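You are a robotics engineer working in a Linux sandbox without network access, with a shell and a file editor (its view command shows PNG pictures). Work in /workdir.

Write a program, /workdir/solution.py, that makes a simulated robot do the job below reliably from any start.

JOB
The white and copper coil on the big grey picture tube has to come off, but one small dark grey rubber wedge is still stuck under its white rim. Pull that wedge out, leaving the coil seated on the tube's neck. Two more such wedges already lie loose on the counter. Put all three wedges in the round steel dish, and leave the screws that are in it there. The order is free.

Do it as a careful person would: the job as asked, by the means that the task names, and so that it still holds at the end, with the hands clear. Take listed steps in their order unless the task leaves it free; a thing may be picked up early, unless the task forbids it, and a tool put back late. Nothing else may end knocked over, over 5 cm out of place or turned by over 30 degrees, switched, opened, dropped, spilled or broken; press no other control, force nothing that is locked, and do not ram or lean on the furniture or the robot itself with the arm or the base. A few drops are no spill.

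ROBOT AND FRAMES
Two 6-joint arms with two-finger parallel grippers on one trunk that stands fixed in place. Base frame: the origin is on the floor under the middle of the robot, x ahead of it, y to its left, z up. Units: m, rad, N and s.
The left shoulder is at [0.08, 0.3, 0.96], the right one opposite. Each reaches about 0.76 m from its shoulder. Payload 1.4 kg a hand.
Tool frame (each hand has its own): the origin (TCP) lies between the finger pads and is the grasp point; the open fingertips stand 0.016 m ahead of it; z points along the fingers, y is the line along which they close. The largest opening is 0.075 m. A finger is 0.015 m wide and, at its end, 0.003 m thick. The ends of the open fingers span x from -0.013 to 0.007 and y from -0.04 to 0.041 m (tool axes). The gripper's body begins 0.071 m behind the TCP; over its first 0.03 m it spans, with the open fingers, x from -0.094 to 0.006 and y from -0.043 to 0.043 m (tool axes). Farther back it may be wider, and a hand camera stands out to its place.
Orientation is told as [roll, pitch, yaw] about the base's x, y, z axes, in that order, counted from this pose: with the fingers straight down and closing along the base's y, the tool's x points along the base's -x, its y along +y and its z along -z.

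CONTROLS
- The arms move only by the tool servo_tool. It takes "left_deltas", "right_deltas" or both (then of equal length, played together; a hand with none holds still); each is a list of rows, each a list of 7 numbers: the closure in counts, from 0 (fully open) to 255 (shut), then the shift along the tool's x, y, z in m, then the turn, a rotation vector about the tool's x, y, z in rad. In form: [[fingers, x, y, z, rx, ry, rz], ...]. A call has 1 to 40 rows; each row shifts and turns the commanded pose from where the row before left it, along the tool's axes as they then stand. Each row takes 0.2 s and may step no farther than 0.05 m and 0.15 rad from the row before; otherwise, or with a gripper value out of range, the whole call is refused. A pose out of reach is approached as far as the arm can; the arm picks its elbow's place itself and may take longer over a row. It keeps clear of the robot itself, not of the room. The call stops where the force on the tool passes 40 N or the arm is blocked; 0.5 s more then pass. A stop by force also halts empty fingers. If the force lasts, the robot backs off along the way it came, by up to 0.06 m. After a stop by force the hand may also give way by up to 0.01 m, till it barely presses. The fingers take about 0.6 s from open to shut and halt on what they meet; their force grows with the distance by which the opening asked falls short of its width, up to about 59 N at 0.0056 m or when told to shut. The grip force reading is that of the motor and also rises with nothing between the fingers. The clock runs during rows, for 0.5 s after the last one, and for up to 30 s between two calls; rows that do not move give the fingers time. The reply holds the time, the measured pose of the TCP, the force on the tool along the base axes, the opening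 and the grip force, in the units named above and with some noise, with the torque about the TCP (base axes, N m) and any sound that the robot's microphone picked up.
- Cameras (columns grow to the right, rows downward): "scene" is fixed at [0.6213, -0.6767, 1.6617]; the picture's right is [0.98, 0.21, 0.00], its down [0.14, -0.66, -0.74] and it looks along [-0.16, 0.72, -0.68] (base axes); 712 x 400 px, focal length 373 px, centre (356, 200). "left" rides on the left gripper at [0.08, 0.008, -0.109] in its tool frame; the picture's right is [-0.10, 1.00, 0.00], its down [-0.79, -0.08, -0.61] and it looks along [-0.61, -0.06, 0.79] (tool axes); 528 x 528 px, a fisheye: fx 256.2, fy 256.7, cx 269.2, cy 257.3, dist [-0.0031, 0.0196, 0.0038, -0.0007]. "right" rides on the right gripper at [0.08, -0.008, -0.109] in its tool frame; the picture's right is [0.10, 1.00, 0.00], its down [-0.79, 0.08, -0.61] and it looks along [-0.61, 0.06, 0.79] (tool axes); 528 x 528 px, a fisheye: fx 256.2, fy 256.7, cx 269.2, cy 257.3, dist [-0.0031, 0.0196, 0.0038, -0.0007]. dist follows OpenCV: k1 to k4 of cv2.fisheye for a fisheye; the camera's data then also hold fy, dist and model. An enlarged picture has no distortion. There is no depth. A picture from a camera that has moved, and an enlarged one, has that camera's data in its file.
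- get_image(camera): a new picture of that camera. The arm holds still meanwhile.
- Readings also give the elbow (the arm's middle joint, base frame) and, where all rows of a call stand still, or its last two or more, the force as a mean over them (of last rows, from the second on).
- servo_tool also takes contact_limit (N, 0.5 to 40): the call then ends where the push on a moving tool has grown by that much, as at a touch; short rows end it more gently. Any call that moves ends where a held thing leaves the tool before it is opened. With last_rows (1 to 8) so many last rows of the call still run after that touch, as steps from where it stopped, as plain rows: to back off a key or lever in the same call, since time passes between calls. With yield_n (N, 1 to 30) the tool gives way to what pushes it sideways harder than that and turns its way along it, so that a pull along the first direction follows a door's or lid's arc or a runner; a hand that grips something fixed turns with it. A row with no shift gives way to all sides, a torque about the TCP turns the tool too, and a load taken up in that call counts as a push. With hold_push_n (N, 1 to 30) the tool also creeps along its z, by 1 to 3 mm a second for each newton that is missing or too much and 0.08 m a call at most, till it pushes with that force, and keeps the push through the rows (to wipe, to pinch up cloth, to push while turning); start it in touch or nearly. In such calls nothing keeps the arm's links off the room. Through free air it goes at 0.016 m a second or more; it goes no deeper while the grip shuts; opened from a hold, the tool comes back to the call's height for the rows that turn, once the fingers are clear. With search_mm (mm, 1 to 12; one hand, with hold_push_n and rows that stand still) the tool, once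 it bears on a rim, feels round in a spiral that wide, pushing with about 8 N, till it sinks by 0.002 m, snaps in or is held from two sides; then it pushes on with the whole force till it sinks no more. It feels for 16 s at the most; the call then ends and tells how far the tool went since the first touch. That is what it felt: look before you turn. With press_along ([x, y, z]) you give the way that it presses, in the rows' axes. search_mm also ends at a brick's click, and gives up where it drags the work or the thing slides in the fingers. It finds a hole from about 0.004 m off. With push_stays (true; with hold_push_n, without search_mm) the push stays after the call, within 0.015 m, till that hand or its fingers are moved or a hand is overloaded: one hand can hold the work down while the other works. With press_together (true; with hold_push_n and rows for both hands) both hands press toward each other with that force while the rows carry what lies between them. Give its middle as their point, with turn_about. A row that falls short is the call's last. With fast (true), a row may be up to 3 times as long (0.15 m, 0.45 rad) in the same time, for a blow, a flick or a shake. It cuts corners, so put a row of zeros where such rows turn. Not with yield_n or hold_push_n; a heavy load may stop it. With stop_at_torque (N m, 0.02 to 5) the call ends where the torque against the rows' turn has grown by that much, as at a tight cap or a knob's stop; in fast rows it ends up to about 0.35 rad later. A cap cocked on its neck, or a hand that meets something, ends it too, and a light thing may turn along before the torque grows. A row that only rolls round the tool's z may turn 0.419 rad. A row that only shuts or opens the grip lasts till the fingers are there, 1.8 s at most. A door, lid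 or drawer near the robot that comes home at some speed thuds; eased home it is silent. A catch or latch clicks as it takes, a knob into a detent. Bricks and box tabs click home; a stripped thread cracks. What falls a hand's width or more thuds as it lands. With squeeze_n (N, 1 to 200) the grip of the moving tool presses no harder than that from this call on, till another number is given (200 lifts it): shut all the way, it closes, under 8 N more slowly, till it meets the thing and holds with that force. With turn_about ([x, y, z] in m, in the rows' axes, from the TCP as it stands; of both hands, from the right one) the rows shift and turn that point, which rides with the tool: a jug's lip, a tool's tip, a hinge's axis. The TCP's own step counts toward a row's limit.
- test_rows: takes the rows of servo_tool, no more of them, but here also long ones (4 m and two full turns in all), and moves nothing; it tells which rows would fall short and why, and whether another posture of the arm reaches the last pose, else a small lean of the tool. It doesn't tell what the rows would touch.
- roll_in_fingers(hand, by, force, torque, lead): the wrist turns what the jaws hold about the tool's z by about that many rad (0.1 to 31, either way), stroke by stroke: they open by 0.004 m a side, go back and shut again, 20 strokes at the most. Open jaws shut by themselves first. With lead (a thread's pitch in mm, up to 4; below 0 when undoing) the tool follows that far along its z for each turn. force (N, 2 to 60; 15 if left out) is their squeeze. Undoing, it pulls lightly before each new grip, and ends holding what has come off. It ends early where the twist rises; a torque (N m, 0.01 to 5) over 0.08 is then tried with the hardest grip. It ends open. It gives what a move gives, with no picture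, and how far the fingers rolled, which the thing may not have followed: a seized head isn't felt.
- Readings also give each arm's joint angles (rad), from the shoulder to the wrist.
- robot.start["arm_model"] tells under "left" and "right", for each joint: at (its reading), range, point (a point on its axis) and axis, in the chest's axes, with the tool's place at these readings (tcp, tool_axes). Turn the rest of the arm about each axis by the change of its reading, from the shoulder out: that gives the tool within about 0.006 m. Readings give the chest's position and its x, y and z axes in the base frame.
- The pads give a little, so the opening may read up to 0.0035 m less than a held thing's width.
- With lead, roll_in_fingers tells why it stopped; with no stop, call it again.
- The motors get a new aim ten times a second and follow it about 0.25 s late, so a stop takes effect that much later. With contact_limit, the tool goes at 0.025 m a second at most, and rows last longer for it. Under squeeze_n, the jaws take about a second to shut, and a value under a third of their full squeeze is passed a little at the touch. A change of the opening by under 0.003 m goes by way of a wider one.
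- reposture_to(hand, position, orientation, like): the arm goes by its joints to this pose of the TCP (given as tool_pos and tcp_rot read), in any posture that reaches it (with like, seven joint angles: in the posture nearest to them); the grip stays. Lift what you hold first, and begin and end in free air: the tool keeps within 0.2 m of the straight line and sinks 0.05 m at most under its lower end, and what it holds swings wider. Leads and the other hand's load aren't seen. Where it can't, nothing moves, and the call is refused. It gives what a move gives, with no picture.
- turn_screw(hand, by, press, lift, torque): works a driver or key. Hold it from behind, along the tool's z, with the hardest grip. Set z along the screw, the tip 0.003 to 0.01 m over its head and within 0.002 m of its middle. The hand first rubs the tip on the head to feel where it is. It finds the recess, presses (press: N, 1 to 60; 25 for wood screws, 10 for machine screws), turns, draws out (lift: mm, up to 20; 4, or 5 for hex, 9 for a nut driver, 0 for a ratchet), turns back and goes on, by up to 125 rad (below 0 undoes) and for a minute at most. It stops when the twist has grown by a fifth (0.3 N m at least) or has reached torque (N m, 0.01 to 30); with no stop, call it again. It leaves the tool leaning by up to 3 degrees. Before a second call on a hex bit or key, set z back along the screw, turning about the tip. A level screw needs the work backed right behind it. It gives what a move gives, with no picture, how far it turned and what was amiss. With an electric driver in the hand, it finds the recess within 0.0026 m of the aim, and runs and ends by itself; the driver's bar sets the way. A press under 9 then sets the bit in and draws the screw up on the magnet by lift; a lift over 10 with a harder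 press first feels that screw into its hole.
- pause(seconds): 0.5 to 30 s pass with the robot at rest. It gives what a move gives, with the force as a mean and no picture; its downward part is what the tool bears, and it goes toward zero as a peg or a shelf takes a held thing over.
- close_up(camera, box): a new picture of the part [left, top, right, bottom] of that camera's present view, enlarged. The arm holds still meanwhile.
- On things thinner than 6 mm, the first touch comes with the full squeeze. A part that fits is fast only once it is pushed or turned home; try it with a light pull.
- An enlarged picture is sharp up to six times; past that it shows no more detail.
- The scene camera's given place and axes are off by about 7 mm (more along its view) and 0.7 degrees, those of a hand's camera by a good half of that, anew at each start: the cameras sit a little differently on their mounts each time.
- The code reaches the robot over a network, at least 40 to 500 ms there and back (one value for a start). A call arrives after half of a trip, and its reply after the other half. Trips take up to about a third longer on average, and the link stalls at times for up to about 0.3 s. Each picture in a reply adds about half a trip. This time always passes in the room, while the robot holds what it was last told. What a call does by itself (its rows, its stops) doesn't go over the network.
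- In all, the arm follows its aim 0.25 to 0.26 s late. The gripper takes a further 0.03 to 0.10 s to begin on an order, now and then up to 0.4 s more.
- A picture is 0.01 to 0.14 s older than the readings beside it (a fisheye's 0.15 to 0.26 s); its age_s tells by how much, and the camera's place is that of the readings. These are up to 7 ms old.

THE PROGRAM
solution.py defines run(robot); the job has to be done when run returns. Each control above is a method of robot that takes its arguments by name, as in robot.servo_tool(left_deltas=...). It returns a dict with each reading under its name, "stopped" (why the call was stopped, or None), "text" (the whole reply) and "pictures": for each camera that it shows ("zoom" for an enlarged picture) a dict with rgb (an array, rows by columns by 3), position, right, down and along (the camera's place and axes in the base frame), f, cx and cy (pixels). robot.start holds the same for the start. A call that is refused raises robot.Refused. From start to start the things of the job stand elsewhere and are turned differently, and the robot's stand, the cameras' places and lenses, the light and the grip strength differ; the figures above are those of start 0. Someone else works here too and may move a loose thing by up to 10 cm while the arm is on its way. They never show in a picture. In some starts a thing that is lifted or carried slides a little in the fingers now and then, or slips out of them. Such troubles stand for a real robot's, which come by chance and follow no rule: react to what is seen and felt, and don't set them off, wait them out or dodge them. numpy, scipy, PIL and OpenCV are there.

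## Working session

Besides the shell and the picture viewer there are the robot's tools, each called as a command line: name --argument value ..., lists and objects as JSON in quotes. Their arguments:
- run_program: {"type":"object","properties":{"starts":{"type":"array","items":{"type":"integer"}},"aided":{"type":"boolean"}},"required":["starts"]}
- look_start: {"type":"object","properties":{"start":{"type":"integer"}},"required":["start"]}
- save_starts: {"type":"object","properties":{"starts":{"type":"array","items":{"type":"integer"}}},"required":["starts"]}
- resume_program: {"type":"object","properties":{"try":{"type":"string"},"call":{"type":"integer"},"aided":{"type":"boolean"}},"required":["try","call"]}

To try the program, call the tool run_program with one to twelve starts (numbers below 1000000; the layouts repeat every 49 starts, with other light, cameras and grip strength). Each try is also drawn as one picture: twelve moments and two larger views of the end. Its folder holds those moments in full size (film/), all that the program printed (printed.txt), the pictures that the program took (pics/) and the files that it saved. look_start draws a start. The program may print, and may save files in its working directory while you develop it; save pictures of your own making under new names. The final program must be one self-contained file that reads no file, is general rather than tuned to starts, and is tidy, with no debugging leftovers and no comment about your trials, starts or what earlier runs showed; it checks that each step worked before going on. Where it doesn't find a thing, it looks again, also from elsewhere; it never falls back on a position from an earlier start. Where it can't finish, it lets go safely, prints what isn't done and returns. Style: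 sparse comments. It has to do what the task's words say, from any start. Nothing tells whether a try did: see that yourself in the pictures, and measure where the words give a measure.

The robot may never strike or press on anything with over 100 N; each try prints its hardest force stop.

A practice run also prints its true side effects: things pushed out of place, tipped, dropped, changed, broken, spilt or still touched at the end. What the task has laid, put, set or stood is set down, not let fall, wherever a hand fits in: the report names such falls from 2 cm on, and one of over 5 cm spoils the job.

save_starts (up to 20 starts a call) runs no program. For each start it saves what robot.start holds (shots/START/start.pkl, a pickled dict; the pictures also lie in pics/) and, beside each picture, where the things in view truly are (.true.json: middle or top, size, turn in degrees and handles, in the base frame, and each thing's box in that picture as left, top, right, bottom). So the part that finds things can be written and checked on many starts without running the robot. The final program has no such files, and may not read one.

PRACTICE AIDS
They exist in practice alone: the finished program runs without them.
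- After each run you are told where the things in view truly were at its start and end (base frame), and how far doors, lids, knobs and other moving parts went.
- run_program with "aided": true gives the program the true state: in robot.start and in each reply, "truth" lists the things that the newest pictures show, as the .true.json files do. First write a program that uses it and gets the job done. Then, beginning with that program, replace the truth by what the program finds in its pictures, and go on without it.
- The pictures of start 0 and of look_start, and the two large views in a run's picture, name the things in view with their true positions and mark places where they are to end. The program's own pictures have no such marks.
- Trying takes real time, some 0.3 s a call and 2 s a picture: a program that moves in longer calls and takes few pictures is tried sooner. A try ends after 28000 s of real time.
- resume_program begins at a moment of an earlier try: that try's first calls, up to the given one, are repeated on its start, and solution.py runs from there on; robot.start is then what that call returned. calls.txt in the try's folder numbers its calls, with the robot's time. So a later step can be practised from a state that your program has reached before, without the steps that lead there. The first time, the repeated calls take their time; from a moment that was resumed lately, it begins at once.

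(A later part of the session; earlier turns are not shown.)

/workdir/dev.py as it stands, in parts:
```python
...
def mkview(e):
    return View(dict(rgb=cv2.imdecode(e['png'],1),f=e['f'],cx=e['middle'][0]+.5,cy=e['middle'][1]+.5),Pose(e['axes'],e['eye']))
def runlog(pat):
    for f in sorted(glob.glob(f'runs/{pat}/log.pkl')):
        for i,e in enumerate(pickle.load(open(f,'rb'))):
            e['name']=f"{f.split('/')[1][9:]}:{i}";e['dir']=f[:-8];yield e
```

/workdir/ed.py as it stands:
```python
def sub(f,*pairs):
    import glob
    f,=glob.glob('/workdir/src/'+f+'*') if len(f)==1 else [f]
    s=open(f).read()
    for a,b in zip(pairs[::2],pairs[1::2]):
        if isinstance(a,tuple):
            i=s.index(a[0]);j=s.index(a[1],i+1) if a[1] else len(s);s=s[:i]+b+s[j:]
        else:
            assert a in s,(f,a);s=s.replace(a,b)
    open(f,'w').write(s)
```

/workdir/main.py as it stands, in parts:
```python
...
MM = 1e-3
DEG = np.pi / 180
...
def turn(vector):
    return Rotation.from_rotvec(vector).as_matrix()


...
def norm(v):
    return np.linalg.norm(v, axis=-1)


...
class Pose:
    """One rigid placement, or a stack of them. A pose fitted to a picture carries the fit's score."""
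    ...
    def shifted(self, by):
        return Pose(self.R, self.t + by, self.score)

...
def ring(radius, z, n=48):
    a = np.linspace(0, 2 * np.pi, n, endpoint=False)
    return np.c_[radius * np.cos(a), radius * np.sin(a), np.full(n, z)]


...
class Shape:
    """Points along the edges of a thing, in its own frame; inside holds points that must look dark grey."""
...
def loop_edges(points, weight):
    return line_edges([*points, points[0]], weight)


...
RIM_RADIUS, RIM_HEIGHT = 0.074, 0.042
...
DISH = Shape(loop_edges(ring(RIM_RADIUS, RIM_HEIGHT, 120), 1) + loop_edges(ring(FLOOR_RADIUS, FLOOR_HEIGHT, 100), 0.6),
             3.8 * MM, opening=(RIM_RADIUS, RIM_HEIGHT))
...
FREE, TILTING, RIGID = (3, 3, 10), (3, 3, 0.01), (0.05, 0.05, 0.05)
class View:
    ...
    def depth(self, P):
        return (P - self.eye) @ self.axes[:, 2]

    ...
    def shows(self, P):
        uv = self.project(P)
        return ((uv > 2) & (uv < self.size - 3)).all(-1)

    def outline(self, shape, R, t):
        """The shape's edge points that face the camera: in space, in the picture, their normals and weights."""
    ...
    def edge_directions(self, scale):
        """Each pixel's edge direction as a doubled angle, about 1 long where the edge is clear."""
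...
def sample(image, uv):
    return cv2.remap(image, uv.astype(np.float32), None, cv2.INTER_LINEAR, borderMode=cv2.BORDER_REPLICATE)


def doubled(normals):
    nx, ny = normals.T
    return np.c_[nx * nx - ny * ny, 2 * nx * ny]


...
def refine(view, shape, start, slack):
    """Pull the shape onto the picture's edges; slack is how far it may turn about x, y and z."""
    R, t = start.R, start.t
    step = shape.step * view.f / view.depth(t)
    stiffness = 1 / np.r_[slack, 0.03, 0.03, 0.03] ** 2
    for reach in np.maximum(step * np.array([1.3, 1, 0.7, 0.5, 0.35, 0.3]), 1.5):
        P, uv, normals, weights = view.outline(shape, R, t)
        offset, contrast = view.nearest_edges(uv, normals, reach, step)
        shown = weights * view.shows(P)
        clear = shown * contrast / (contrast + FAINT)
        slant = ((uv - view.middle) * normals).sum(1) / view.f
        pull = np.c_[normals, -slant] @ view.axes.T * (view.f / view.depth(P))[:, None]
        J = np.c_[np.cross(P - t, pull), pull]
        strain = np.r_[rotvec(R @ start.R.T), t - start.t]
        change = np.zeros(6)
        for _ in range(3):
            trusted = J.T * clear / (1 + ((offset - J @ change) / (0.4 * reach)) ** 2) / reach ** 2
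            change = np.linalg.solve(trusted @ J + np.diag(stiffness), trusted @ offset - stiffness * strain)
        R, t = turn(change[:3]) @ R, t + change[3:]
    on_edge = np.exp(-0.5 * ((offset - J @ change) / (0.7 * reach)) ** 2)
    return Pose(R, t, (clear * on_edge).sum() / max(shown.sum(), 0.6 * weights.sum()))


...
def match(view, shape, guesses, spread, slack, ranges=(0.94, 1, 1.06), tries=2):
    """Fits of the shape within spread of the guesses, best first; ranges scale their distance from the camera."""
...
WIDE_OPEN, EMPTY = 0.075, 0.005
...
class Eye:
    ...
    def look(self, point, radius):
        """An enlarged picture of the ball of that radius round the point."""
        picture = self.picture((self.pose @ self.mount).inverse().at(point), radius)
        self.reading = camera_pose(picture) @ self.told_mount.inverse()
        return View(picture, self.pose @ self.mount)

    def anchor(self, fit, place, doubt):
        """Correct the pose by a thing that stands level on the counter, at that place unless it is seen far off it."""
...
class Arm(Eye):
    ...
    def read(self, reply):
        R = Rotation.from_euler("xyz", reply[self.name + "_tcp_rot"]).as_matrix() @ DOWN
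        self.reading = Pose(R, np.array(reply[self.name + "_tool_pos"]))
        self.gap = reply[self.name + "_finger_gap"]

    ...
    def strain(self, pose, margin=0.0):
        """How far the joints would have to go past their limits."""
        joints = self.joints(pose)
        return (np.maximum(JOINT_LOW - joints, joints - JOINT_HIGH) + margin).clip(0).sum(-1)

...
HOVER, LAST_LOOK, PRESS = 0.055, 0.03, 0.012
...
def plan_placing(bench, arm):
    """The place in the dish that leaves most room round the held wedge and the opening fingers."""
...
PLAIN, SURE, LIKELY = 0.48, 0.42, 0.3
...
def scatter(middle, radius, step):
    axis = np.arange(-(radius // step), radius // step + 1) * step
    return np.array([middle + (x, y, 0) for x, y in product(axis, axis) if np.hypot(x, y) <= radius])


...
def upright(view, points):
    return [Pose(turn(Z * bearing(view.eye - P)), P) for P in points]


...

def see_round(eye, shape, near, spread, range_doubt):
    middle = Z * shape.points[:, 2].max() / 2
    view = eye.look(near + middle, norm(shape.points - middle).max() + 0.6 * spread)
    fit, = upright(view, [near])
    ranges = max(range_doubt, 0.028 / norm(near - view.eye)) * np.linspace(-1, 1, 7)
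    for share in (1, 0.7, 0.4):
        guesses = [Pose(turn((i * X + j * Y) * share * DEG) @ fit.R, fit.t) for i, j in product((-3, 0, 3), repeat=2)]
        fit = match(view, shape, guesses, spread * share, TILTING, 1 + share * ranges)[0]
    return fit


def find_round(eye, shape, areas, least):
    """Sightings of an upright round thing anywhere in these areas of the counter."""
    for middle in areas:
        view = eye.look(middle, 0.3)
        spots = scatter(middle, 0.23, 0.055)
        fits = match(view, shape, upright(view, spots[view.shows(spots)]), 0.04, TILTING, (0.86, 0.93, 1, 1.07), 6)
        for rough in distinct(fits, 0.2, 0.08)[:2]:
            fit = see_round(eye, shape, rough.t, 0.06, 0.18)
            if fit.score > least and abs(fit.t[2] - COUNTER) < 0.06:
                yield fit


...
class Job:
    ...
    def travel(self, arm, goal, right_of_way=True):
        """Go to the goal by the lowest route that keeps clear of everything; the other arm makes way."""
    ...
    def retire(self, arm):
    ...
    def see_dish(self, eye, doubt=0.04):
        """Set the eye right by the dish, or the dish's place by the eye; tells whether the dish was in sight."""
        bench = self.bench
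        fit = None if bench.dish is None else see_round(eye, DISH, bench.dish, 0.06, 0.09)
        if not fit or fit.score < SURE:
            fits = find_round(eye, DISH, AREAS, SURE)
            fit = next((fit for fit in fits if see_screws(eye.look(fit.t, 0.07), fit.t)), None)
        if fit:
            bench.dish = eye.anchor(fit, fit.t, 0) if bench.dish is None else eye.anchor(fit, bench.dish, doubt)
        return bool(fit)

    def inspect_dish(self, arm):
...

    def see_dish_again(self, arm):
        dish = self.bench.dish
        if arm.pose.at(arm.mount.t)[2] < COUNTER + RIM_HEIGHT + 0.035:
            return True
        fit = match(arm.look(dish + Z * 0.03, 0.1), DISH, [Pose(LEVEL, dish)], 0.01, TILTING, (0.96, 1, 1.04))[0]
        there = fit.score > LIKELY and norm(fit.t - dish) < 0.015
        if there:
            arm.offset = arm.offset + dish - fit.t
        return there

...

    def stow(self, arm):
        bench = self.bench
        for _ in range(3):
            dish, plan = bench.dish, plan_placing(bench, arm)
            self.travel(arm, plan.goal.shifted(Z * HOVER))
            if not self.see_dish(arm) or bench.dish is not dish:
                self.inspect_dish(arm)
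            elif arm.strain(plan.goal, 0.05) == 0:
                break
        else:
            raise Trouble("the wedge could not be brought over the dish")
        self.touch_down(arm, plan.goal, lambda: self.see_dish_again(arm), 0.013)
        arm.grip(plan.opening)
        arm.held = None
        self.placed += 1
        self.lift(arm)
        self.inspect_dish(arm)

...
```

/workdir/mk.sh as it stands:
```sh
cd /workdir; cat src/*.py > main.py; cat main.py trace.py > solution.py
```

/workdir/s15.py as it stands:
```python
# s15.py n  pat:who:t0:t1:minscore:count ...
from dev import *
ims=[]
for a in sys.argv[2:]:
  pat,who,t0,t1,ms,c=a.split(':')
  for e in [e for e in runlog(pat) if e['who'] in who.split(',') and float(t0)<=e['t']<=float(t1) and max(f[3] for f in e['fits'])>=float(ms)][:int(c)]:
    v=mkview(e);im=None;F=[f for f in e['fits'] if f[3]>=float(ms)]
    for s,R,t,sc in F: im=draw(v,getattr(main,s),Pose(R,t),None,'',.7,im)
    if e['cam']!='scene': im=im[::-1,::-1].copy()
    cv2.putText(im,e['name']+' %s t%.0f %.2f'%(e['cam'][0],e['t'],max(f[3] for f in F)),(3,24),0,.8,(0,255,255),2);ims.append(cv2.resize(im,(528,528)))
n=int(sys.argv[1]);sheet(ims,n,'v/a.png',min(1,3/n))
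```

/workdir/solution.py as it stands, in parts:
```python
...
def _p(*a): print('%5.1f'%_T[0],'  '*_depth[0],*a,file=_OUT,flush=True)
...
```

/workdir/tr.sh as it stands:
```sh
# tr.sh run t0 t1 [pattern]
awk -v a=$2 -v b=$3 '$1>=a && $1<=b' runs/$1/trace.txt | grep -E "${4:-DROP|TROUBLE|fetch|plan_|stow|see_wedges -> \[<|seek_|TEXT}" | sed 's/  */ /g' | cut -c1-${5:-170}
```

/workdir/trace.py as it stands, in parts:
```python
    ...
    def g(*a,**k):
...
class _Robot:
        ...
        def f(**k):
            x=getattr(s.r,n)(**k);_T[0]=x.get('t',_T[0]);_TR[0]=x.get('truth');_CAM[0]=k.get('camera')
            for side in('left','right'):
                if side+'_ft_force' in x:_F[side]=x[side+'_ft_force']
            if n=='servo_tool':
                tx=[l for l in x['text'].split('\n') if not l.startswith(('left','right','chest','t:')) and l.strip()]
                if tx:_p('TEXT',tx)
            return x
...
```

View /workdir/v/a.png

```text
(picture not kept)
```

```bash
cd /workdir && cat > t9.py <<'E'
from dev import *
import warnings;warnings.simplefilter('ignore')
RIM=Shape(loop_edges(ring(RIM_RADIUS, RIM_HEIGHT, 120), 1),3.8*MM)
def arc(view,fit,n):
    P,uv,normals,_=view.outline(RIM,fit.R,fit.t)
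    step=RIM.step*view.f/view.depth(fit.t)
    scale=min(1.0,1.8/step)
    ag=(sample(view.edge_directions(scale),(uv[None]+.5)*scale-.5)[0]*doubled(normals)).sum(1)*view.shows(P)
    return np.convolve(np.r_[ag,ag],np.ones(n)/n,'valid').min()
rows=[]
for e in runlog('02[12567]_*'):
    if e['who'] not in('see_round','see_dish_again') or e['fits'][0][0]!='DISH':continue
    _,R,t,sc=e['fits'][-1]
    if sc<(.42 if e['who']=='see_round' else .3):continue
    v=mkview(e);f=Pose(R,t)
    rows.append((round(float(arc(v,f,45)),2),round(float(arc(v,f,60)),2),round(float(sc),2),round(float(np.arccos(min(1,R[2,2]))/DEG)),e['dir'][5:],e['t'],e['who'][4:],e['cam'],round(float(e['eye'][2]),3)))
rows.sort();print(len(rows),np.percentile([r[0] for r in rows],[5,10,50]),np.percentile([r[3] for r in rows],[50,90,99]))
for r in rows[:32]:print(*r)
print([r for r in rows if r[3]>7])
E
python t9.py
```

```text
960 [0.13 0.21 0.48] [1. 3. 6.]
-0.09 0.1 0.31 2 027_start100 112.6 dish_again left 0.988
-0.02 0.13 0.39 0 027_start92 112.2 dish_again left 0.988
-0.01 0.09 0.31 1 027_start100 106.9 dish_again left 0.991
-0.01 0.1 0.36 1 026_start100 90.2 dish_again left 0.996
-0.01 0.12 0.41 1 022_start93 88.4 dish_again left 1.006
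-0.0 0.12 0.32 1 025_start17 383.3 dish_again right 0.996
0.01 0.14 0.42 0 026_start146 182.5 dish_again right 0.995
0.02 0.1 0.34 0 025_start89 307.0 dish_again right 0.995
0.02 0.15 0.39 0 021_start74 164.5 dish_again right 0.983
0.02 0.15 0.42 1 026_start146 92.1 dish_again left 1.015
0.02 0.17 0.37 1 025_start94 413.4 dish_again right 0.994
0.03 0.13 0.41 1 026_start105 89.6 dish_again left 0.978
0.03 0.18 0.35 0 022_start87 172.6 dish_again right 0.993
0.03 0.18 0.38 2 027_start100 101.4 dish_again left 0.999
0.05 0.09 0.38 1 025_start91 366.2 dish_again right 1.006
0.06 0.16 0.41 1 022_start93 91.4 dish_again left 0.982
0.07 0.14 0.39 1 021_start73 99.9 dish_again left 0.98
0.07 0.15 0.43 1 025_start97 299.3 dish_again left 0.995
0.07 0.16 0.39 1 026_start146 251.0 dish_again right 1.007
0.07 0.17 0.37 1 022_start94 249.8 dish_again right 0.98
0.07 0.21 0.36 0 022_start96 368.1 dish_again right 0.991
0.08 0.13 0.42 1 026_start99 101.3 dish_again left 0.995
0.08 0.16 0.42 1 026_start107 123.3 dish_again left 0.981
0.08 0.16 0.47 11 027_start100 93.7 round left 1.031
0.09 0.15 0.38 1 021_start78 93.7 dish_again left 0.982
0.09 0.18 0.41 1 025_start19 234.4 dish_again right 0.978
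0.09 0.19 0.44 1 021_start78 232.3 dish_again right 0.98
0.09 0.2 0.49 0 027_start92 108.8 dish_again left 1.02
0.09 0.23 0.43 6 027_start106 84.0 round left 1.043
0.1 0.17 0.45 1 025_start91 362.9 dish_again right 1.038
0.1 0.2 0.46 1 027_start100 147.6 dish_again left 1.029
0.11 0.18 0.45 1 026_start99 98.0 dish_again left 1.02
[(0.08, 0.16, 0.47, 11, '027_start100', 93.7, 'round', 'left', 1.031), (0.43, 0.48, 0.46, 10, '027_start92', 91.8, 'round', 'left', 1.046), (0.45, 0.44, 0.57, 9, '027_start92', 96.6, 'round', 'left', 1.055), (0.54, 0.54, 0.62, 14, '027_start100', 136.1, 'round', 'left', 1.048)]
```

```bash
cd /workdir && cat > t8.py <<'E'
from dev import *
import time,warnings;warnings.simplefilter('ignore')
def rnd(view,near,grid,shape=DISH,spread=.06,range_doubt=.09):
    fit, = upright(view, [near])
    ranges = max(range_doubt, 0.028 / norm(near - view.eye)) * np.linspace(-1, 1, 7)
    rivals = match(view, shape, upright(view, scatter(near, 0.11, 0.02)), 0.025, TILTING, (1,), 6) if grid else []
    for share in (1,.7,.4):
        guesses = [Pose(turn((i * X + j * Y) * share * DEG) @ fit.R, fit.t) for i, j in product((-3, 0, 3), repeat=2)]
        fit = max(match(view, shape, guesses, spread * share, TILTING, 1 + share * ranges)+rivals,key=lambda f:f.score)
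    return fit
def again(view,dish):
    fit = match(view, DISH, [Pose(LEVEL, dish)], 0.01, TILTING, (0.96, 1, 1.04))[0]
    rival = match(view, DISH, upright(view, [P for P in scatter(dish, 0.11, 0.02) if norm(P-dish)>.035]), 0.012, TILTING, (1,), 4)[0]
    return fit,rival
rng=np.random.default_rng(1);A=[];B=[];C=[];D=[]
def off(): a=rng.uniform(0,6.3);return rng.uniform(.05,.1)*np.array([np.cos(a),np.sin(a),0])
for d in sorted(glob.glob('runs/02[26]_*'))[int(sys.argv[1])::2]:
    L=list(runlog(d[5:]));dish=np.median([e['fits'][0][2] for e in L if e['who']=='see_dish_again'],0)
    for e in L:
        if e['who']=='see_dish_again':
            v=mkview(e);f,r=again(v,dish);C.append((f.score,r.score if norm(r.t-dish)>.025 else 0))
            n=dish+off();f,r=again(v,n);D.append((f.score if norm(f.t-n)<.015 else 0,r.score))
        if e['who']!='see_round' or e['fits'][0][0]!='DISH' or e['eye'][2]>1.06 or e['fits'][-1][3]<.38 or norm(e['fits'][-1][2]-dish)>.04: continue
        v=mkview(e);t0=time.process_time();f=rnd(v,dish,1);A.append((norm(f.t-dish)/MM,np.arccos(f.R[2,2])/DEG,f.score,norm(f.t-e['fits'][-1][2])/MM,time.process_time()-t0))
        n=dish+off();B.append([(norm(g.t-f.t)<.008,norm(g.t-f.t)>.008 and g.score>SURE) for g in (rnd(v,n,0),rnd(v,n,1))])
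A,B,C,D=map(np.array,(A,B,C,D));print(len(A),'dist tilt score change time\n',np.percentile(A,[0,50,95,100],axis=0).round(2));print('moved: right, wrong-accepted',B.sum(0).tolist())
print(len(C),'false alarms',(C[:,1]>C[:,0]).sum(),(C[:,0]-C[:,1]).min().round(2),'moved accepted',(D[:,0]>.3).sum(),'with rival',((D[:,0]>.3)&(D[:,0]>D[:,1])).sum())
if sys.argv[1]=='0':
  for pat,t,n in[('027_start100',93.7,(.48,-.135)),('027_start100',97.9,(.48,-.135)),('027_start106',84,(.465,-.064)),('027_start106',91,(.465,-.064)),('027_start92',91.8,(.555,.03))]:
    e=[e for e in runlog(pat) if e['t']==t and e['who']=='see_round'][0];f=rnd(mkview(e),np.r_[n,.9],1);print(pat,t,f.t.round(3),round(f.score,2),round(np.arccos(f.R[2,2])/DEG))
E
export OMP_NUM_THREADS=1 OPENBLAS_NUM_THREADS=1; python t8.py 0 > o1.txt & python t8.py 1 > o2.txt; wait; cat o1.txt o2.txt
```

```text
62 dist tilt score change time
 [[ 0.98  0.14  0.48  0.    0.53]
 [ 7.64  1.18  0.57  0.03  0.6 ]
 [17.24  3.79  0.65  1.88  0.65]
 [23.76  4.08  0.7   9.34  0.7 ]]
moved: right, wrong-accepted [[21, 1], [55, 0]]
55 false alarms 1 -0.02 moved accepted 0 with rival 0
027_start100 93.7 [ 0.482 -0.085  0.897] 0.51 12
027_start100 97.9 [ 0.477 -0.14   0.903] 0.42 6
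027_start106 84 [ 0.54  -0.122  0.895] 0.48 3
027_start106 91 [ 0.53  -0.111  0.905] 0.52 2
027_start92 91.8 [ 0.507 -0.014  0.902] 0.59 2
52 dist tilt score change time
 [[ 0.48  0.07  0.49  0.01  0.55]
 [ 7.37  1.38  0.58  0.04  0.61]
 [20.36  3.26  0.64  1.49  0.65]
 [27.38  4.18  0.67 14.86  0.67]]
moved: right, wrong-accepted [[17, 6], [51, 1]]
56 false alarms 0 0.09 moved accepted 0 with rival 0
```

```bash
cd /workdir && python - <<'E'
from ed import sub
sub('g',('def see_round(','def find_round('),'''def see_round(eye, shape, near, range_doubt, moved=0.0):
    """An upright round thing near this place, which someone may have moved that far."""
    middle = Z * shape.points[:, 2].max() / 2
    view = eye.look(near + middle, norm(shape.points - middle).max() + 0.036)
    elsewhere = match(view, shape, upright(view, scatter(near, moved, 0.02)), 0.025, TILTING, (1,), 6)
    ranges = max(range_doubt, 0.028 / norm(near - view.eye)) * np.linspace(-1, 1, 7)
    fit, = upright(view, [near])
    for share in (1, 0.7, 0.4):
        guesses = [Pose(turn((i * X + j * Y) * share * DEG) @ fit.R, fit.t) for i, j in product((-3, 0, 3), repeat=2)]
        fits = match(view, shape, guesses, 0.06 * share, TILTING, 1 + share * ranges)
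        fit = max(fits + elsewhere, key=lambda fit: fit.score)
    return fit


''','see_round(eye, shape, rough.t, 0.06, 0.18)','see_round(eye, shape, rough.t, 0.18)')
sub('h','see_round(eye, DISH, bench.dish, 0.06, 0.09)','see_round(eye, DISH, bench.dish, 0.09, moved=0.11)',
'''    def see_dish_again(self, arm):''','''    def over_dish(self, arm):
        """Set the arm right by the dish just under it; false if that does not stand as it did."""
        dish = self.bench.dish
        fit = see_round(arm, DISH, dish, 0.09, moved=0.11)
        there = fit.score > SURE and norm(fit.t - dish) < 0.035 and fit.R[2, 2] > np.cos(7 * DEG)
        if there:
            arm.anchor(fit, dish, np.inf)
        return there

    def see_dish_again(self, arm):''',
('''        for _ in range(3):
            dish, plan =''','''            elif arm.strain(plan.goal, 0.05) == 0:'''),'''        for _ in range(4):
            plan = plan_placing(self.bench, arm)
            self.travel(arm, plan.goal.shifted(Z * HOVER))
            if not self.over_dish(arm):
                self.retire(arm)
                self.see_dish(arm)
                self.inspect_dish(arm)
''','''    def stow(self, arm):
        bench = self.bench
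''','''    def stow(self, arm):
''')
E
sh mk.sh; cat > belief.py <<'E'
_stow=Job.stow;_done=set()
def _st(job,arm):
    b=job.bench;a=np.random.uniform(0,6.28);d=np.random.uniform(.045,.09)*np.array([np.cos(a),np.sin(a),0])
    if not job.placed and b.dish[0]<.5: d=np.array([.007,-.08,0])
    if job.placed not in _done:
        _done.add(job.placed);print('belief moved',d);_p('BELIEF',d)
        b.dish=b.dish+d;b.screws=[s.shifted(d) for s in b.screws];b.stowed=[s.shifted(d) for s in b.stowed]
    _stow(job,arm)
Job.stow=_st
E
cat belief.py >> solution.py; python -c "import solution"; grep -n "def stow" -A24 main.py
```

```text
1136:    def stow(self, arm):
1137-        for _ in range(4):
1138-            plan = plan_placing(self.bench, arm)
1139-            self.travel(arm, plan.goal.shifted(Z * HOVER))
1140-            if not self.over_dish(arm):
1141-                self.retire(arm)
1142-                self.see_dish(arm)
1143-                self.inspect_dish(arm)
1144-            elif arm.strain(plan.goal, 0.05) == 0:
1145-                break
1146-        else:
1147-            raise Trouble("the wedge could not be brought over the dish")
1148-        self.touch_down(arm, plan.goal, lambda: self.see_dish_again(arm), 0.013)
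1149-        arm.grip(plan.opening)
1150-        arm.held = None
1151-        self.placed += 1
1152-        self.lift(arm)
1153-        self.inspect_dish(arm)
1154-
1155-    def step(self):
1156-        """Do the next piece of the job; tells whether all is done."""
1157-        for arm in self.arms:
1158-            if arm.held:
1159-                self.stow(arm)
1160-        for arm in self.arms:
```

run_program --starts '[100,105,106,92]' --aided true

```text
start 100: the program ran to its end; ended at 803 s after 660 calls; force stops 0; side effects: rubber wedge was let fall 5 cm into its place; rubber wedge was let fall 3 cm into its place; rubber wedge was let fall 4 cm into its place; picture: runs/028_start100/film.png
truly, at the start (base frame, m): rubber wedge middle [0.601, 0.219, 1.05], turned -167.0 degrees; steel parts dish middle [0.47, -0.06, 0.921], turned -90.0 degrees; rubber wedge middle [0.563, -0.247, 0.907], turned 171.0 degrees; rubber wedge middle [0.639, -0.201, 0.906], turned 118.0 degrees; enamel mug middle [0.47, -0.455, 0.94], turned -180.0 degrees; tube screw middle [0.47, -0.086, 0.925], turned -90.0 degrees; tube screw middle [0.447, -0.047, 0.925], turned -10.0 degrees; tube screw middle [0.493, -0.047, 0.925], turned -50.0 degrees; water bottle middle [0.59, -0.455, 1.006], turned -90.0 degrees; stove kettle middle [0.495, -0.605, 1.012], turned 180.0 degrees; kettle lid middle [0.478, -0.605, 1.037], turned 180.0 degrees; picture tube middle [0.716, 0.25, 1.066], turned -60.0 degrees; lid middle [0.59, -0.455, 1.11], turned -90.0 degrees; deflection yoke middle [0.69, 0.24, 1.11], turned -60.0 degrees; degaussing lead middle [0.729, 0.301, 1.006]
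truly, at the end (base frame, m): rubber wedge middle [0.441, -0.107, 0.935], turned 50.0 degrees; steel parts dish middle [0.47, -0.06, 0.921], turned -90.0 degrees; rubber wedge middle [0.465, -0.02, 0.921], turned -172.0 degrees; rubber wedge middle [0.492, -0.114, 0.936], turned 134.0 degrees; lid middle [0.59, -0.455, 1.11], turned -90.0 degrees; enamel mug middle [0.47, -0.455, 0.94], turned -180.0 degrees; water bottle middle [0.59, -0.455, 1.006], turned -90.0 degrees; kettle lid middle [0.478, -0.605, 1.037], turned 180.0 degrees; deflection yoke middle [0.69, 0.24, 1.11], turned -60.0 degrees; stove kettle middle [0.495, -0.605, 1.012], turned 180.0 degrees; tube screw middle [0.47, -0.086, 0.925], turned -90.0 degrees; picture tube middle [0.716, 0.25, 1.066], turned -60.0 degrees; tube screw middle [0.448, -0.047, 0.925], turned -10.0 degrees; degaussing lead middle [0.729, 0.301, 1.006]; tube screw middle [0.493, -0.047, 0.925], turned -50.0 degrees
truly, parts that move: yoke clamp screw turns from 0 (shut) to 1080 (open) degrees: 0 at the start, 0 to 0 on the way, 0 at the end
belief moved [ 0.007 -0.08   0.   ]
belief moved [-0.01  -0.065  0.   ]
belief moved [-0.02   0.073  0.   ]
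belief moved [ 0.042 -0.021  0.   ]
Setback: a wedge is not in sight.
Setback: the left arm fell short of its aim.
Setback: a wedge is not in sight.
Setback: a wedge is not in sight.
Setback: a wedge is not in sight.
Setback: a wedge is not in sight.
Setback: a wedge is not in sight.
Setback: a wedge is not in sight.
Not done: 2 of the 3 wedges were last seen in the dish.
t 802.9 pics 523 cpu 279

start 105: the program ran to its end; ended at 569 s after 262 calls; force stops 0; side effects: wedge on the floor; screw dish was pushed out of place; rubber wedge was let fall 4 cm into its place; picture: runs/028_start105/film.png
truly, at the start (base frame, m): rubber wedge middle [0.651, 0.219, 1.05], turned -167.0 degrees; steel parts dish middle [0.52, -0.06, 0.921], turned -90.0 degrees; rubber wedge middle [0.672, -0.131, 0.907], turned 90.0 degrees; rubber wedge middle [0.601, -0.208, 0.906], turned 119.0 degrees; enamel mug middle [0.52, -0.455, 0.94], turned -180.0 degrees; tube screw middle [0.52, -0.086, 0.925], turned -90.0 degrees; tube screw middle [0.497, -0.047, 0.925], turned -10.0 degrees; tube screw middle [0.543, -0.047, 0.925], turned -50.0 degrees; water bottle middle [0.64, -0.455, 1.006], turned -90.0 degrees; stove kettle middle [0.545, -0.605, 1.012], turned 180.0 degrees; kettle lid middle [0.528, -0.605, 1.037], turned 180.0 degrees; picture tube middle [0.766, 0.25, 1.066], turned -60.0 degrees
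truly, at the end (base frame, m): rubber wedge middle [0.52, -0.215, 0.921], turned 33.0 degrees; steel parts dish middle [0.522, -0.185, 0.921], turned -160.0 degrees; rubber wedge middle [0.55, -0.161, 0.921], turned 9.0 degrees; tube screw middle [0.474, -0.191, 0.925], turned 129.0 degrees; tube screw middle [0.493, -0.211, 0.926], turned -47.0 degrees; tube screw middle [0.508, -0.19, 0.925], turned -15.0 degrees; lid middle [0.64, -0.455, 1.11], turned -90.0 degrees; deflection yoke middle [0.74, 0.24, 1.11], turned -60.0 degrees; enamel mug middle [0.52, -0.455, 0.94], turned -180.0 degrees; water bottle middle [0.64, -0.455, 1.006], turned -90.0 degrees; picture tube middle [0.766, 0.25, 1.066], turned -60.0 degrees
truly, parts that move: yoke clamp screw turns from 0 (shut) to 1080 (open) degrees: 0 at the start, 0 to 0 on the way, 0 at the end
belief moved [0.067 0.026 0.   ]
belief moved [-0.01   0.065  0.   ]
belief moved [-0.078  0.015  0.   ]
Setback: the hand did not come down where it should.
belief moved [-0.055  0.04   0.   ]
belief moved [ 0.052 -0.065  0.   ]
All three wedges are in the dish.
t 568.6 pics 145 cpu 138

start 106: the program ran to its end; ended at 284 s after 135 calls; force stops 0; side effects: wedge was dropped, not set down; rubber wedge was let fall 5 cm into its place; rubber wedge was let fall 5 cm into its place; rubber wedge was let fall 3 cm into its place; picture: runs/028_start106/film.png
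truly, at the start (base frame, m): rubber wedge middle [0.651, 0.169, 1.05], turned -167.0 degrees; steel parts dish middle [0.52, -0.11, 0.921], turned -90.0 degrees; rubber wedge middle [0.56, -0.216, 0.907], turned -15.0 degrees; rubber wedge middle [0.552, -0.305, 0.906], turned 41.0 degrees; tube screw middle [0.52, -0.136, 0.925], turned -90.0 degrees; tube screw middle [0.497, -0.097, 0.925], turned -10.0 degrees; enamel mug middle [0.52, -0.505, 0.94], turned -180.0 degrees; tube screw middle [0.543, -0.097, 0.925], turned -50.0 degrees; water bottle middle [0.64, -0.505, 1.006], turned -90.0 degrees; stove kettle middle [0.545, -0.655, 1.012], turned 180.0 degrees
truly, at the end (base frame, m): rubber wedge middle [0.565, -0.101, 0.92], turned 110.0 degrees; steel parts dish middle [0.52, -0.11, 0.921], turned -90.0 degrees; rubber wedge middle [0.508, -0.148, 0.925], turned -26.0 degrees; rubber wedge middle [0.516, -0.083, 0.924], turned 34.0 degrees; tube screw middle [0.52, -0.135, 0.925], turned -90.0 degrees; tube screw middle [0.496, -0.098, 0.925], turned -9.0 degrees; lid middle [0.64, -0.505, 1.11], turned -90.0 degrees; tube screw middle [0.542, -0.098, 0.925], turned -48.0 degrees; deflection yoke middle [0.74, 0.19, 1.11], turned -60.0 degrees; enamel mug middle [0.52, -0.505, 0.94], turned -180.0 degrees; water bottle middle [0.64, -0.505, 1.006], turned -90.0 degrees
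truly, parts that move: yoke clamp screw turns from 0 (shut) to 1080 (open) degrees: 0 at the start, 0 to 0 on the way, 0 at the end
belief moved [ 0.054 -0.015  0.   ]
belief moved [-0.016 -0.069  0.   ]
belief moved [-0.036  0.055  0.   ]
All three wedges are in the dish.
t 283.9 pics 76 cpu 68

start 92: the program ran to its end; ended at 685 s after 309 calls; force stops 0; side effects: wedge on the floor; wedge was dropped, not set down; wedge was dropped, not set down; rubber wedge was let fall 5 cm into its place; rubber wedge was let fall 5 cm into its place; picture: runs/028_start92/film.png
truly, at the start (base frame, m): rubber wedge middle [0.651, 0.269, 1.05], turned -167.0 degrees; steel parts dish middle [0.52, -0.01, 0.921], turned -90.0 degrees; rubber wedge middle [0.661, -0.099, 0.907], turned 83.0 degrees; rubber wedge middle [0.675, -0.185, 0.906], turned 108.0 degrees; enamel mug middle [0.52, -0.405, 0.94], turned -180.0 degrees; tube screw middle [0.52, -0.036, 0.925], turned -90.0 degrees; tube screw middle [0.497, 0.003, 0.925], turned -10.0 degrees; stove kettle middle [0.545, -0.555, 1.012], turned 180.0 degrees; water bottle middle [0.64, -0.405, 1.006], turned -90.0 degrees; kettle lid middle [0.528, -0.555, 1.037], turned 180.0 degrees; tube screw middle [0.543, 0.003, 0.925], turned -50.0 degrees; lid middle [0.64, -0.405, 1.11], turned -90.0 degrees; picture tube middle [0.766, 0.3, 1.066], turned -60.0 degrees
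truly, at the end (base frame, m): steel parts dish middle [0.52, -0.01, 0.921], turned -89.0 degrees; rubber wedge middle [0.544, -0.043, 0.925], turned -63.0 degrees; rubber wedge middle [0.513, 0.023, 0.923], turned 179.0 degrees; tube screw middle [0.52, -0.035, 0.925], turned -88.0 degrees; lid middle [0.64, -0.405, 1.11], turned -90.0 degrees; tube screw middle [0.498, 0.003, 0.925], turned -9.0 degrees; tube screw middle [0.545, 0.003, 0.925], turned -53.0 degrees; enamel mug middle [0.52, -0.405, 0.94], turned -180.0 degrees; water bottle middle [0.64, -0.405, 1.006], turned -90.0 degrees; deflection yoke middle [0.74, 0.29, 1.11], turned -60.0 degrees; picture tube middle [0.766, 0.3, 1.066], turned -60.0 degrees; kettle lid middle [0.528, -0.555, 1.037], turned 180.0 degrees; stove kettle middle [0.545, -0.555, 1.012], turned 180.0 degrees; degaussing lead middle [0.779, 0.351, 1.006]
truly, parts that move: yoke clamp screw turns from 0 (shut) to 1080 (open) degrees: 0 at the start, 0 to 0 on the way, 0 at the end
belief moved [-0.066  0.052  0.   ]
Setback: what the hand goes for is no longer where it was seen.
belief moved [-0.041 -0.073  0.   ]
belief moved [ 0.016 -0.048  0.   ]
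belief moved [-0.016  0.05   0.   ]
belief moved [0.048 0.038 0.   ]
All three wedges are in the dish.
t 684.8 pics 190 cpu 161
```

```bash
cd /workdir && sh tr.sh 028_start106 70 200 'BELIEF|see_round|anchor|plan_pl|see_dish_again|TROUBLE|play|inspect|see_wedges -> \[<' 150 | head -52
```

```text
 70.4 play left pad [0.649 0.166 1.049] [13. 56. -1.] lag [-10. -1. -5.] F [10.2, -2.3, 3.7] gap 17.7
 71.6 play left pad [0.636 0.162 1.045] [13. 56. -1.] lag [-9. 1. -3.] F [8.6, -2.8, 3.0] gap 17.7
 72.7 play left pad [0.621 0.161 1.04 ] [13. 55. -0.] lag [-5. -1. -2.] F [7.8, -1.9, 4.3] gap 17.7
 74.9 play left pad [0.62 0.163 1.078] [13. 55. -0.] lag [ 1. -1. -3.] F [-3.2, 1.5, -2.1] gap 17.7
 74.9 BELIEF [ 0.054 -0.015 0. ]
 74.9 plan_placing left -> plan(left cost 6.1 pad [ 0.567 -0.084 0.924] [-44. 42. 14.] open 27 room 4.4 el 0.44 None)
 82.0 play left pad [ 0.569 -0.081 0.987] [-42. 47. 14.] lag [-2. -3. -8.] F [-5.2, 4.0, -2.3] gap 17.6
 82.0 see_round left DISH -> <[ 0.524 -0.116 0.905] [110. 2. 0.] 0.63>
 90.5 play left pad [0.39 0.247 1.213] [-9. 46. 0.] lag [-2. 1. -1.] F [2.2, -1.8, 4.7] gap 75.1
 90.5 see_round left DISH -> <[ 0.521 -0.106 0.902] [125. -0. 0.] 0.64>
 90.5 anchor left 0.64 twist [-0.9 1. -1.2] offset [ 7. 2. -8.]
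 90.5 inspect_dish left
 97.7 play left pad [ 0.524 -0.103 1.03 ] [-41. 49. -0.] lag [-2. -3. -5.] F [-0.3, 0.9, 0.2] gap 75.1
 97.7 see_round left DISH -> <[ 0.526 -0.117 0.902] [131. 2. -0.] 0.58>
 97.7 anchor left 0.58 twist [ 0.3 2.2 -1.1] offset [ 6. 11. -9.]
 97.7 see_wedges -> [<[ 0.566 -0.097 0.92 ] [ 109. -0. -180.] 0.59>]
 97.7 plan_placing left -> plan(left cost 0.6 pad [ 0.481 -0.122 0.927] [-62. 37. 8.] open 84 room 10.3 el 0.56 None)
106.0 play left pad [ 0.483 -0.119 0.982] [-61. 39. 8.] lag [-2. -3. -0.] F [-2.7, 2.7, -1.5] gap 75.1
106.0 see_round left DISH -> <[ 0.522 -0.107 0.899] [136. -0. 1.] 0.56>
106.0 anchor left 0.56 twist [ 0.5 1.7 -0.8] offset [ 5. 13. -9.]
108.6 play left pad [ 0.482 -0.12 0.962] [-62. 37. 8.] lag [-0. -1. -5.] F [1.2, -2.3, 1.8] gap 75.1
108.6 see_dish_again 0.53 offset [ 6. 12. -9.]
111.6 play left pad [ 0.484 -0.123 0.917] [-62. 37. 8.] lag [-3. 1. -3.] F [7.8, -8.3, 4.3] gap 75.1
111.6 see_dish_again 0.53 offset [ 6. 12. -9.]
112.8 play left pad [ 0.484 -0.123 0.917] [-62. 37. 8.] lag [-3. 1. -3.] F [6.2, -7.1, 3.4] gap 75.1
115.3 play left pad [ 0.487 -0.122 0.98 ] [-61. 40. 9.] lag [-2. -1. -8.] F [5.2, -6.0, 3.7] gap 75.1
115.3 inspect_dish left
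117.9 play left pad [ 0.519 -0.105 1.015] [-42. 48. 0.] lag [ 3. -0. 10.] F [8.7, -8.2, 2.8] gap 75.1
117.9 see_round left DISH -> <[ 0.526 -0.102 0.902] [137. 0. -0.] 0.59>
117.9 anchor left 0.59 twist [ 0.4 2. -1. ] offset [ 2. 8. -11.]
117.9 see_wedges -> [<[ 0.565 -0.097 0.92 ] [ 109. -0. -180.] 0.58>]
128.3 play left pad [0.39 0.248 1.212] [-8. 46. 0.] lag [-2. 1. 0.] F [2.4, -1.2, 3.5] gap 75.1
128.3 see_round right DISH -> <[ 0.521 -0.109 0.9 ] [-147. -0. 0.] 0.66>
128.3 anchor right 0.66 twist [-2.9 2.1 0.8] offset [ 1. -3. -12.]
128.3 see_wedges -> [<[ 0.563 -0.21 0.907] [-15. 0. -0.] 0.63>]
128.3 see_wedges -> [<[ 0.555 -0.299 0.907] [41. 0. -0.] 0.62>]
137.5 play right pad [ 0.568 -0.213 0.965] [-19. 22. 6.] lag [ 2. 1. -2.] F [2.9, -0.1, 2.0] gap 42.9
139.9 play right pad [ 0.568 -0.21 0.932] [-19. 21. 5.] lag [ 2. -2. 7.] F [8.1, 1.3, 1.9] gap 42.9
142.7 play right pad [ 0.57 -0.211 0.905] [-19. 22. 5.] lag [ 1. -2. -8.] F [4.9, 1.7, 5.0] gap 42.9
144.1 play right pad [ 0.571 -0.213 0.904] [-19. 22. 5.] lag [ 2. 1. -11.] F [0.7, 0.1, 3.9] gap 17.9
146.0 play right pad [ 0.57 -0.214 0.942] [-19. 22. 5.] lag [ 1. 0. -3.] F [-9.4, -1.7, -3.5] gap 17.9
146.0 BELIEF [-0.016 -0.069 0. ]
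146.0 plan_placing right -> plan(right cost 2.1 pad [ 0.505 -0.135 0.921] [ 2. 25. 3.] open 27 room 7.0 el 1.20 None)
151.0 play right pad [ 0.571 -0.214 1.087] [-17. 35. 12.] lag [-1. 0. 5.] F [8.0, 0.4, 4.4] gap 18.0
155.6 play right pad [ 0.507 -0.136 0.972] [ 1. 25. 3.] lag [-1. 2. 5.] F [5.0, 1.8, 2.3] gap 18.0
155.6 see_round right DISH -> <[ 0.524 -0.097 0.899] [-159. -0. -2.] 0.55>
161.7 play right pad [ 0.391 -0.249 1.21 ] [ 8. 46. 0.] lag [-3. -0. 3.] F [1.6, 0.1, -1.2] gap 74.5
161.7 see_round right DISH -> <[ 0.526 -0.098 0.904] [-159. 0. -0.] 0.64>
161.7 anchor right 0.64 twist [-3.1 2.2 0.8] offset [ 4. 6. -12.]
161.7 inspect_dish right
167.3 play right pad [ 0.523 -0.101 1.028] [23. 35. 0.] lag [ 2. 2. -3.] F [2.5, 0.8, 1.2] gap 74.5
167.3 see_round right DISH -> <[ 0.523 -0.096 0.896] [-154. 0. -1.] 0.65>
```

```bash
cd /workdir && python - <<'E'
from ed import sub
sub('h','''    def retire(self, arm):
        arm.opening = WIDE_OPEN
''','''    def retire(self, arm):
        if not arm.held:
            arm.opening = WIDE_OPEN
''')
E
sh mk.sh; cat > t10.py <<'E'
from dev import *
import re
true=[];false=[]
for d in sorted(glob.glob('runs/01[789]_*')+glob.glob('runs/02[126]_*')):
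    if d.endswith('018_start3'):continue
    lines=open(d+'/trace.txt').read().split('\n');n=0;pend=0
    for a,l in zip(lines,lines[1:]):
        if 'see_dish_again' in l: pend=1
        if 'TROUBLE' in l: pend=0
        if 'see_screws' in a and 'see_wedges' in l:
            n+=pend;pend=0;s=[float(x) for x in re.findall(r' ([\d.]+)>',l)]
            true+=(s+[0]*3)[:n];false+=[(x,d[5:],l.split()[0]) for x in s[n:]]
print(len(true),sorted(true)[:24]);print(sorted(false)[::-1])
E
python t10.py; for s in 92 105; do grep -A1 see_screws runs/028_start$s/trace.txt | tail -1 | sed 's/  */ /g'; done
```

```text
344 [0, 0.35, 0.36, 0.37, 0.39, 0.4, 0.4, 0.4, 0.41, 0.41, 0.41, 0.42, 0.45, 0.46, 0.46, 0.46, 0.46, 0.46, 0.46, 0.47, 0.47, 0.47, 0.47, 0.47]
[(0.43, '026_start99', '109.6'), (0.42, '017_start2', '97.0'), (0.41, '026_start169', '105.1'), (0.41, '021_start79', '106.4'), (0.41, '019_start13', '94.8'), (0.4, '022_start95', '105.1'), (0.4, '021_start73', '172.3'), (0.38, '021_start81', '188.9'), (0.38, '021_start73', '107.3'), (0.38, '019_start9', '104.6'), (0.38, '019_start12', '105.2'), (0.38, '018_start132', '100.4'), (0.37, '022_start95', '216.8'), (0.37, '022_start89', '146.0'), (0.36, '026_start100', '98.0'), (0.36, '022_start92', '108.0'), (0.36, '022_start90', '106.3'), (0.36, '022_start87', '99.4'), (0.36, '021_start79', '168.9'), (0.36, '021_start75', '139.8'), (0.35, '026_start146', '101.3'), (0.35, '018_start1', '95.6'), (0.35, '017_start0', '114.3'), (0.34, '022_start94', '130.2'), (0.34, '022_start91', '104.7'), (0.34, '022_start71', '239.5'), (0.34, '022_start71', '120.0'), (0.34, '021_start73', '261.7'), (0.34, '018_start20', '99.8'), (0.33, '026_start169', '36.5'), (0.33, '026_start169', '105.1'), (0.33, '019_start12', '306.9'), (0.32, '022_start71', '294.8'),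 (0.32, '017_start5', '109.2'), (0.31, '022_start95', '216.8'), (0.31, '022_start71', '120.0'), (0.31, '019_start14', '158.6'), (0.3, '021_start74', '111.7')]
667.5 see_wedges -> [<[0.495 0.047 0.923] [179. -0. 90.] 0.58> <[ 0.517 -0.029 0.921] [-71. -0. -90.] 0.35> <[ 0.538 -0.011 0.912] [-56. -0. 180.] 0.33>]
552.1 see_wedges -> [<[ 0.551 -0.203 0.92 ] [35. 0. -0.] 0.61> <[ 0.578 -0.147 0.92 ] [11. 0. -0.] 0.59> <[ 0.559 -0.156 0.934] [90. 90. 77.] 0.47> <[ 0.591 -0.176 0.923] [108. -0. 90.] 0.32>]
```

```bash
cd /workdir && python s15.py 4 026_start99:see_wedges:109:110:0.3:1 017_start2:see_wedges:97:97:0.3:1 026_start169:see_wedges:105:106:0.3:1 021_start79:see_wedges:106:107:0.3:1 022_start95:see_wedges:105:106:0.3:1 021_start73:see_wedges:172:173:0.3:1 021_start81:see_wedges:188:189:0.3:1 022_start95:see_wedges:216:217:0.3:1 026_start169:see_wedges:36:37:0.3:1 022_start71:see_wedges:239:240:0.3:1 028_start92:see_wedges:667:668:0.3:1 028_start105:see_wedges:552:553:0.3:1
```

```text
(no output)
```

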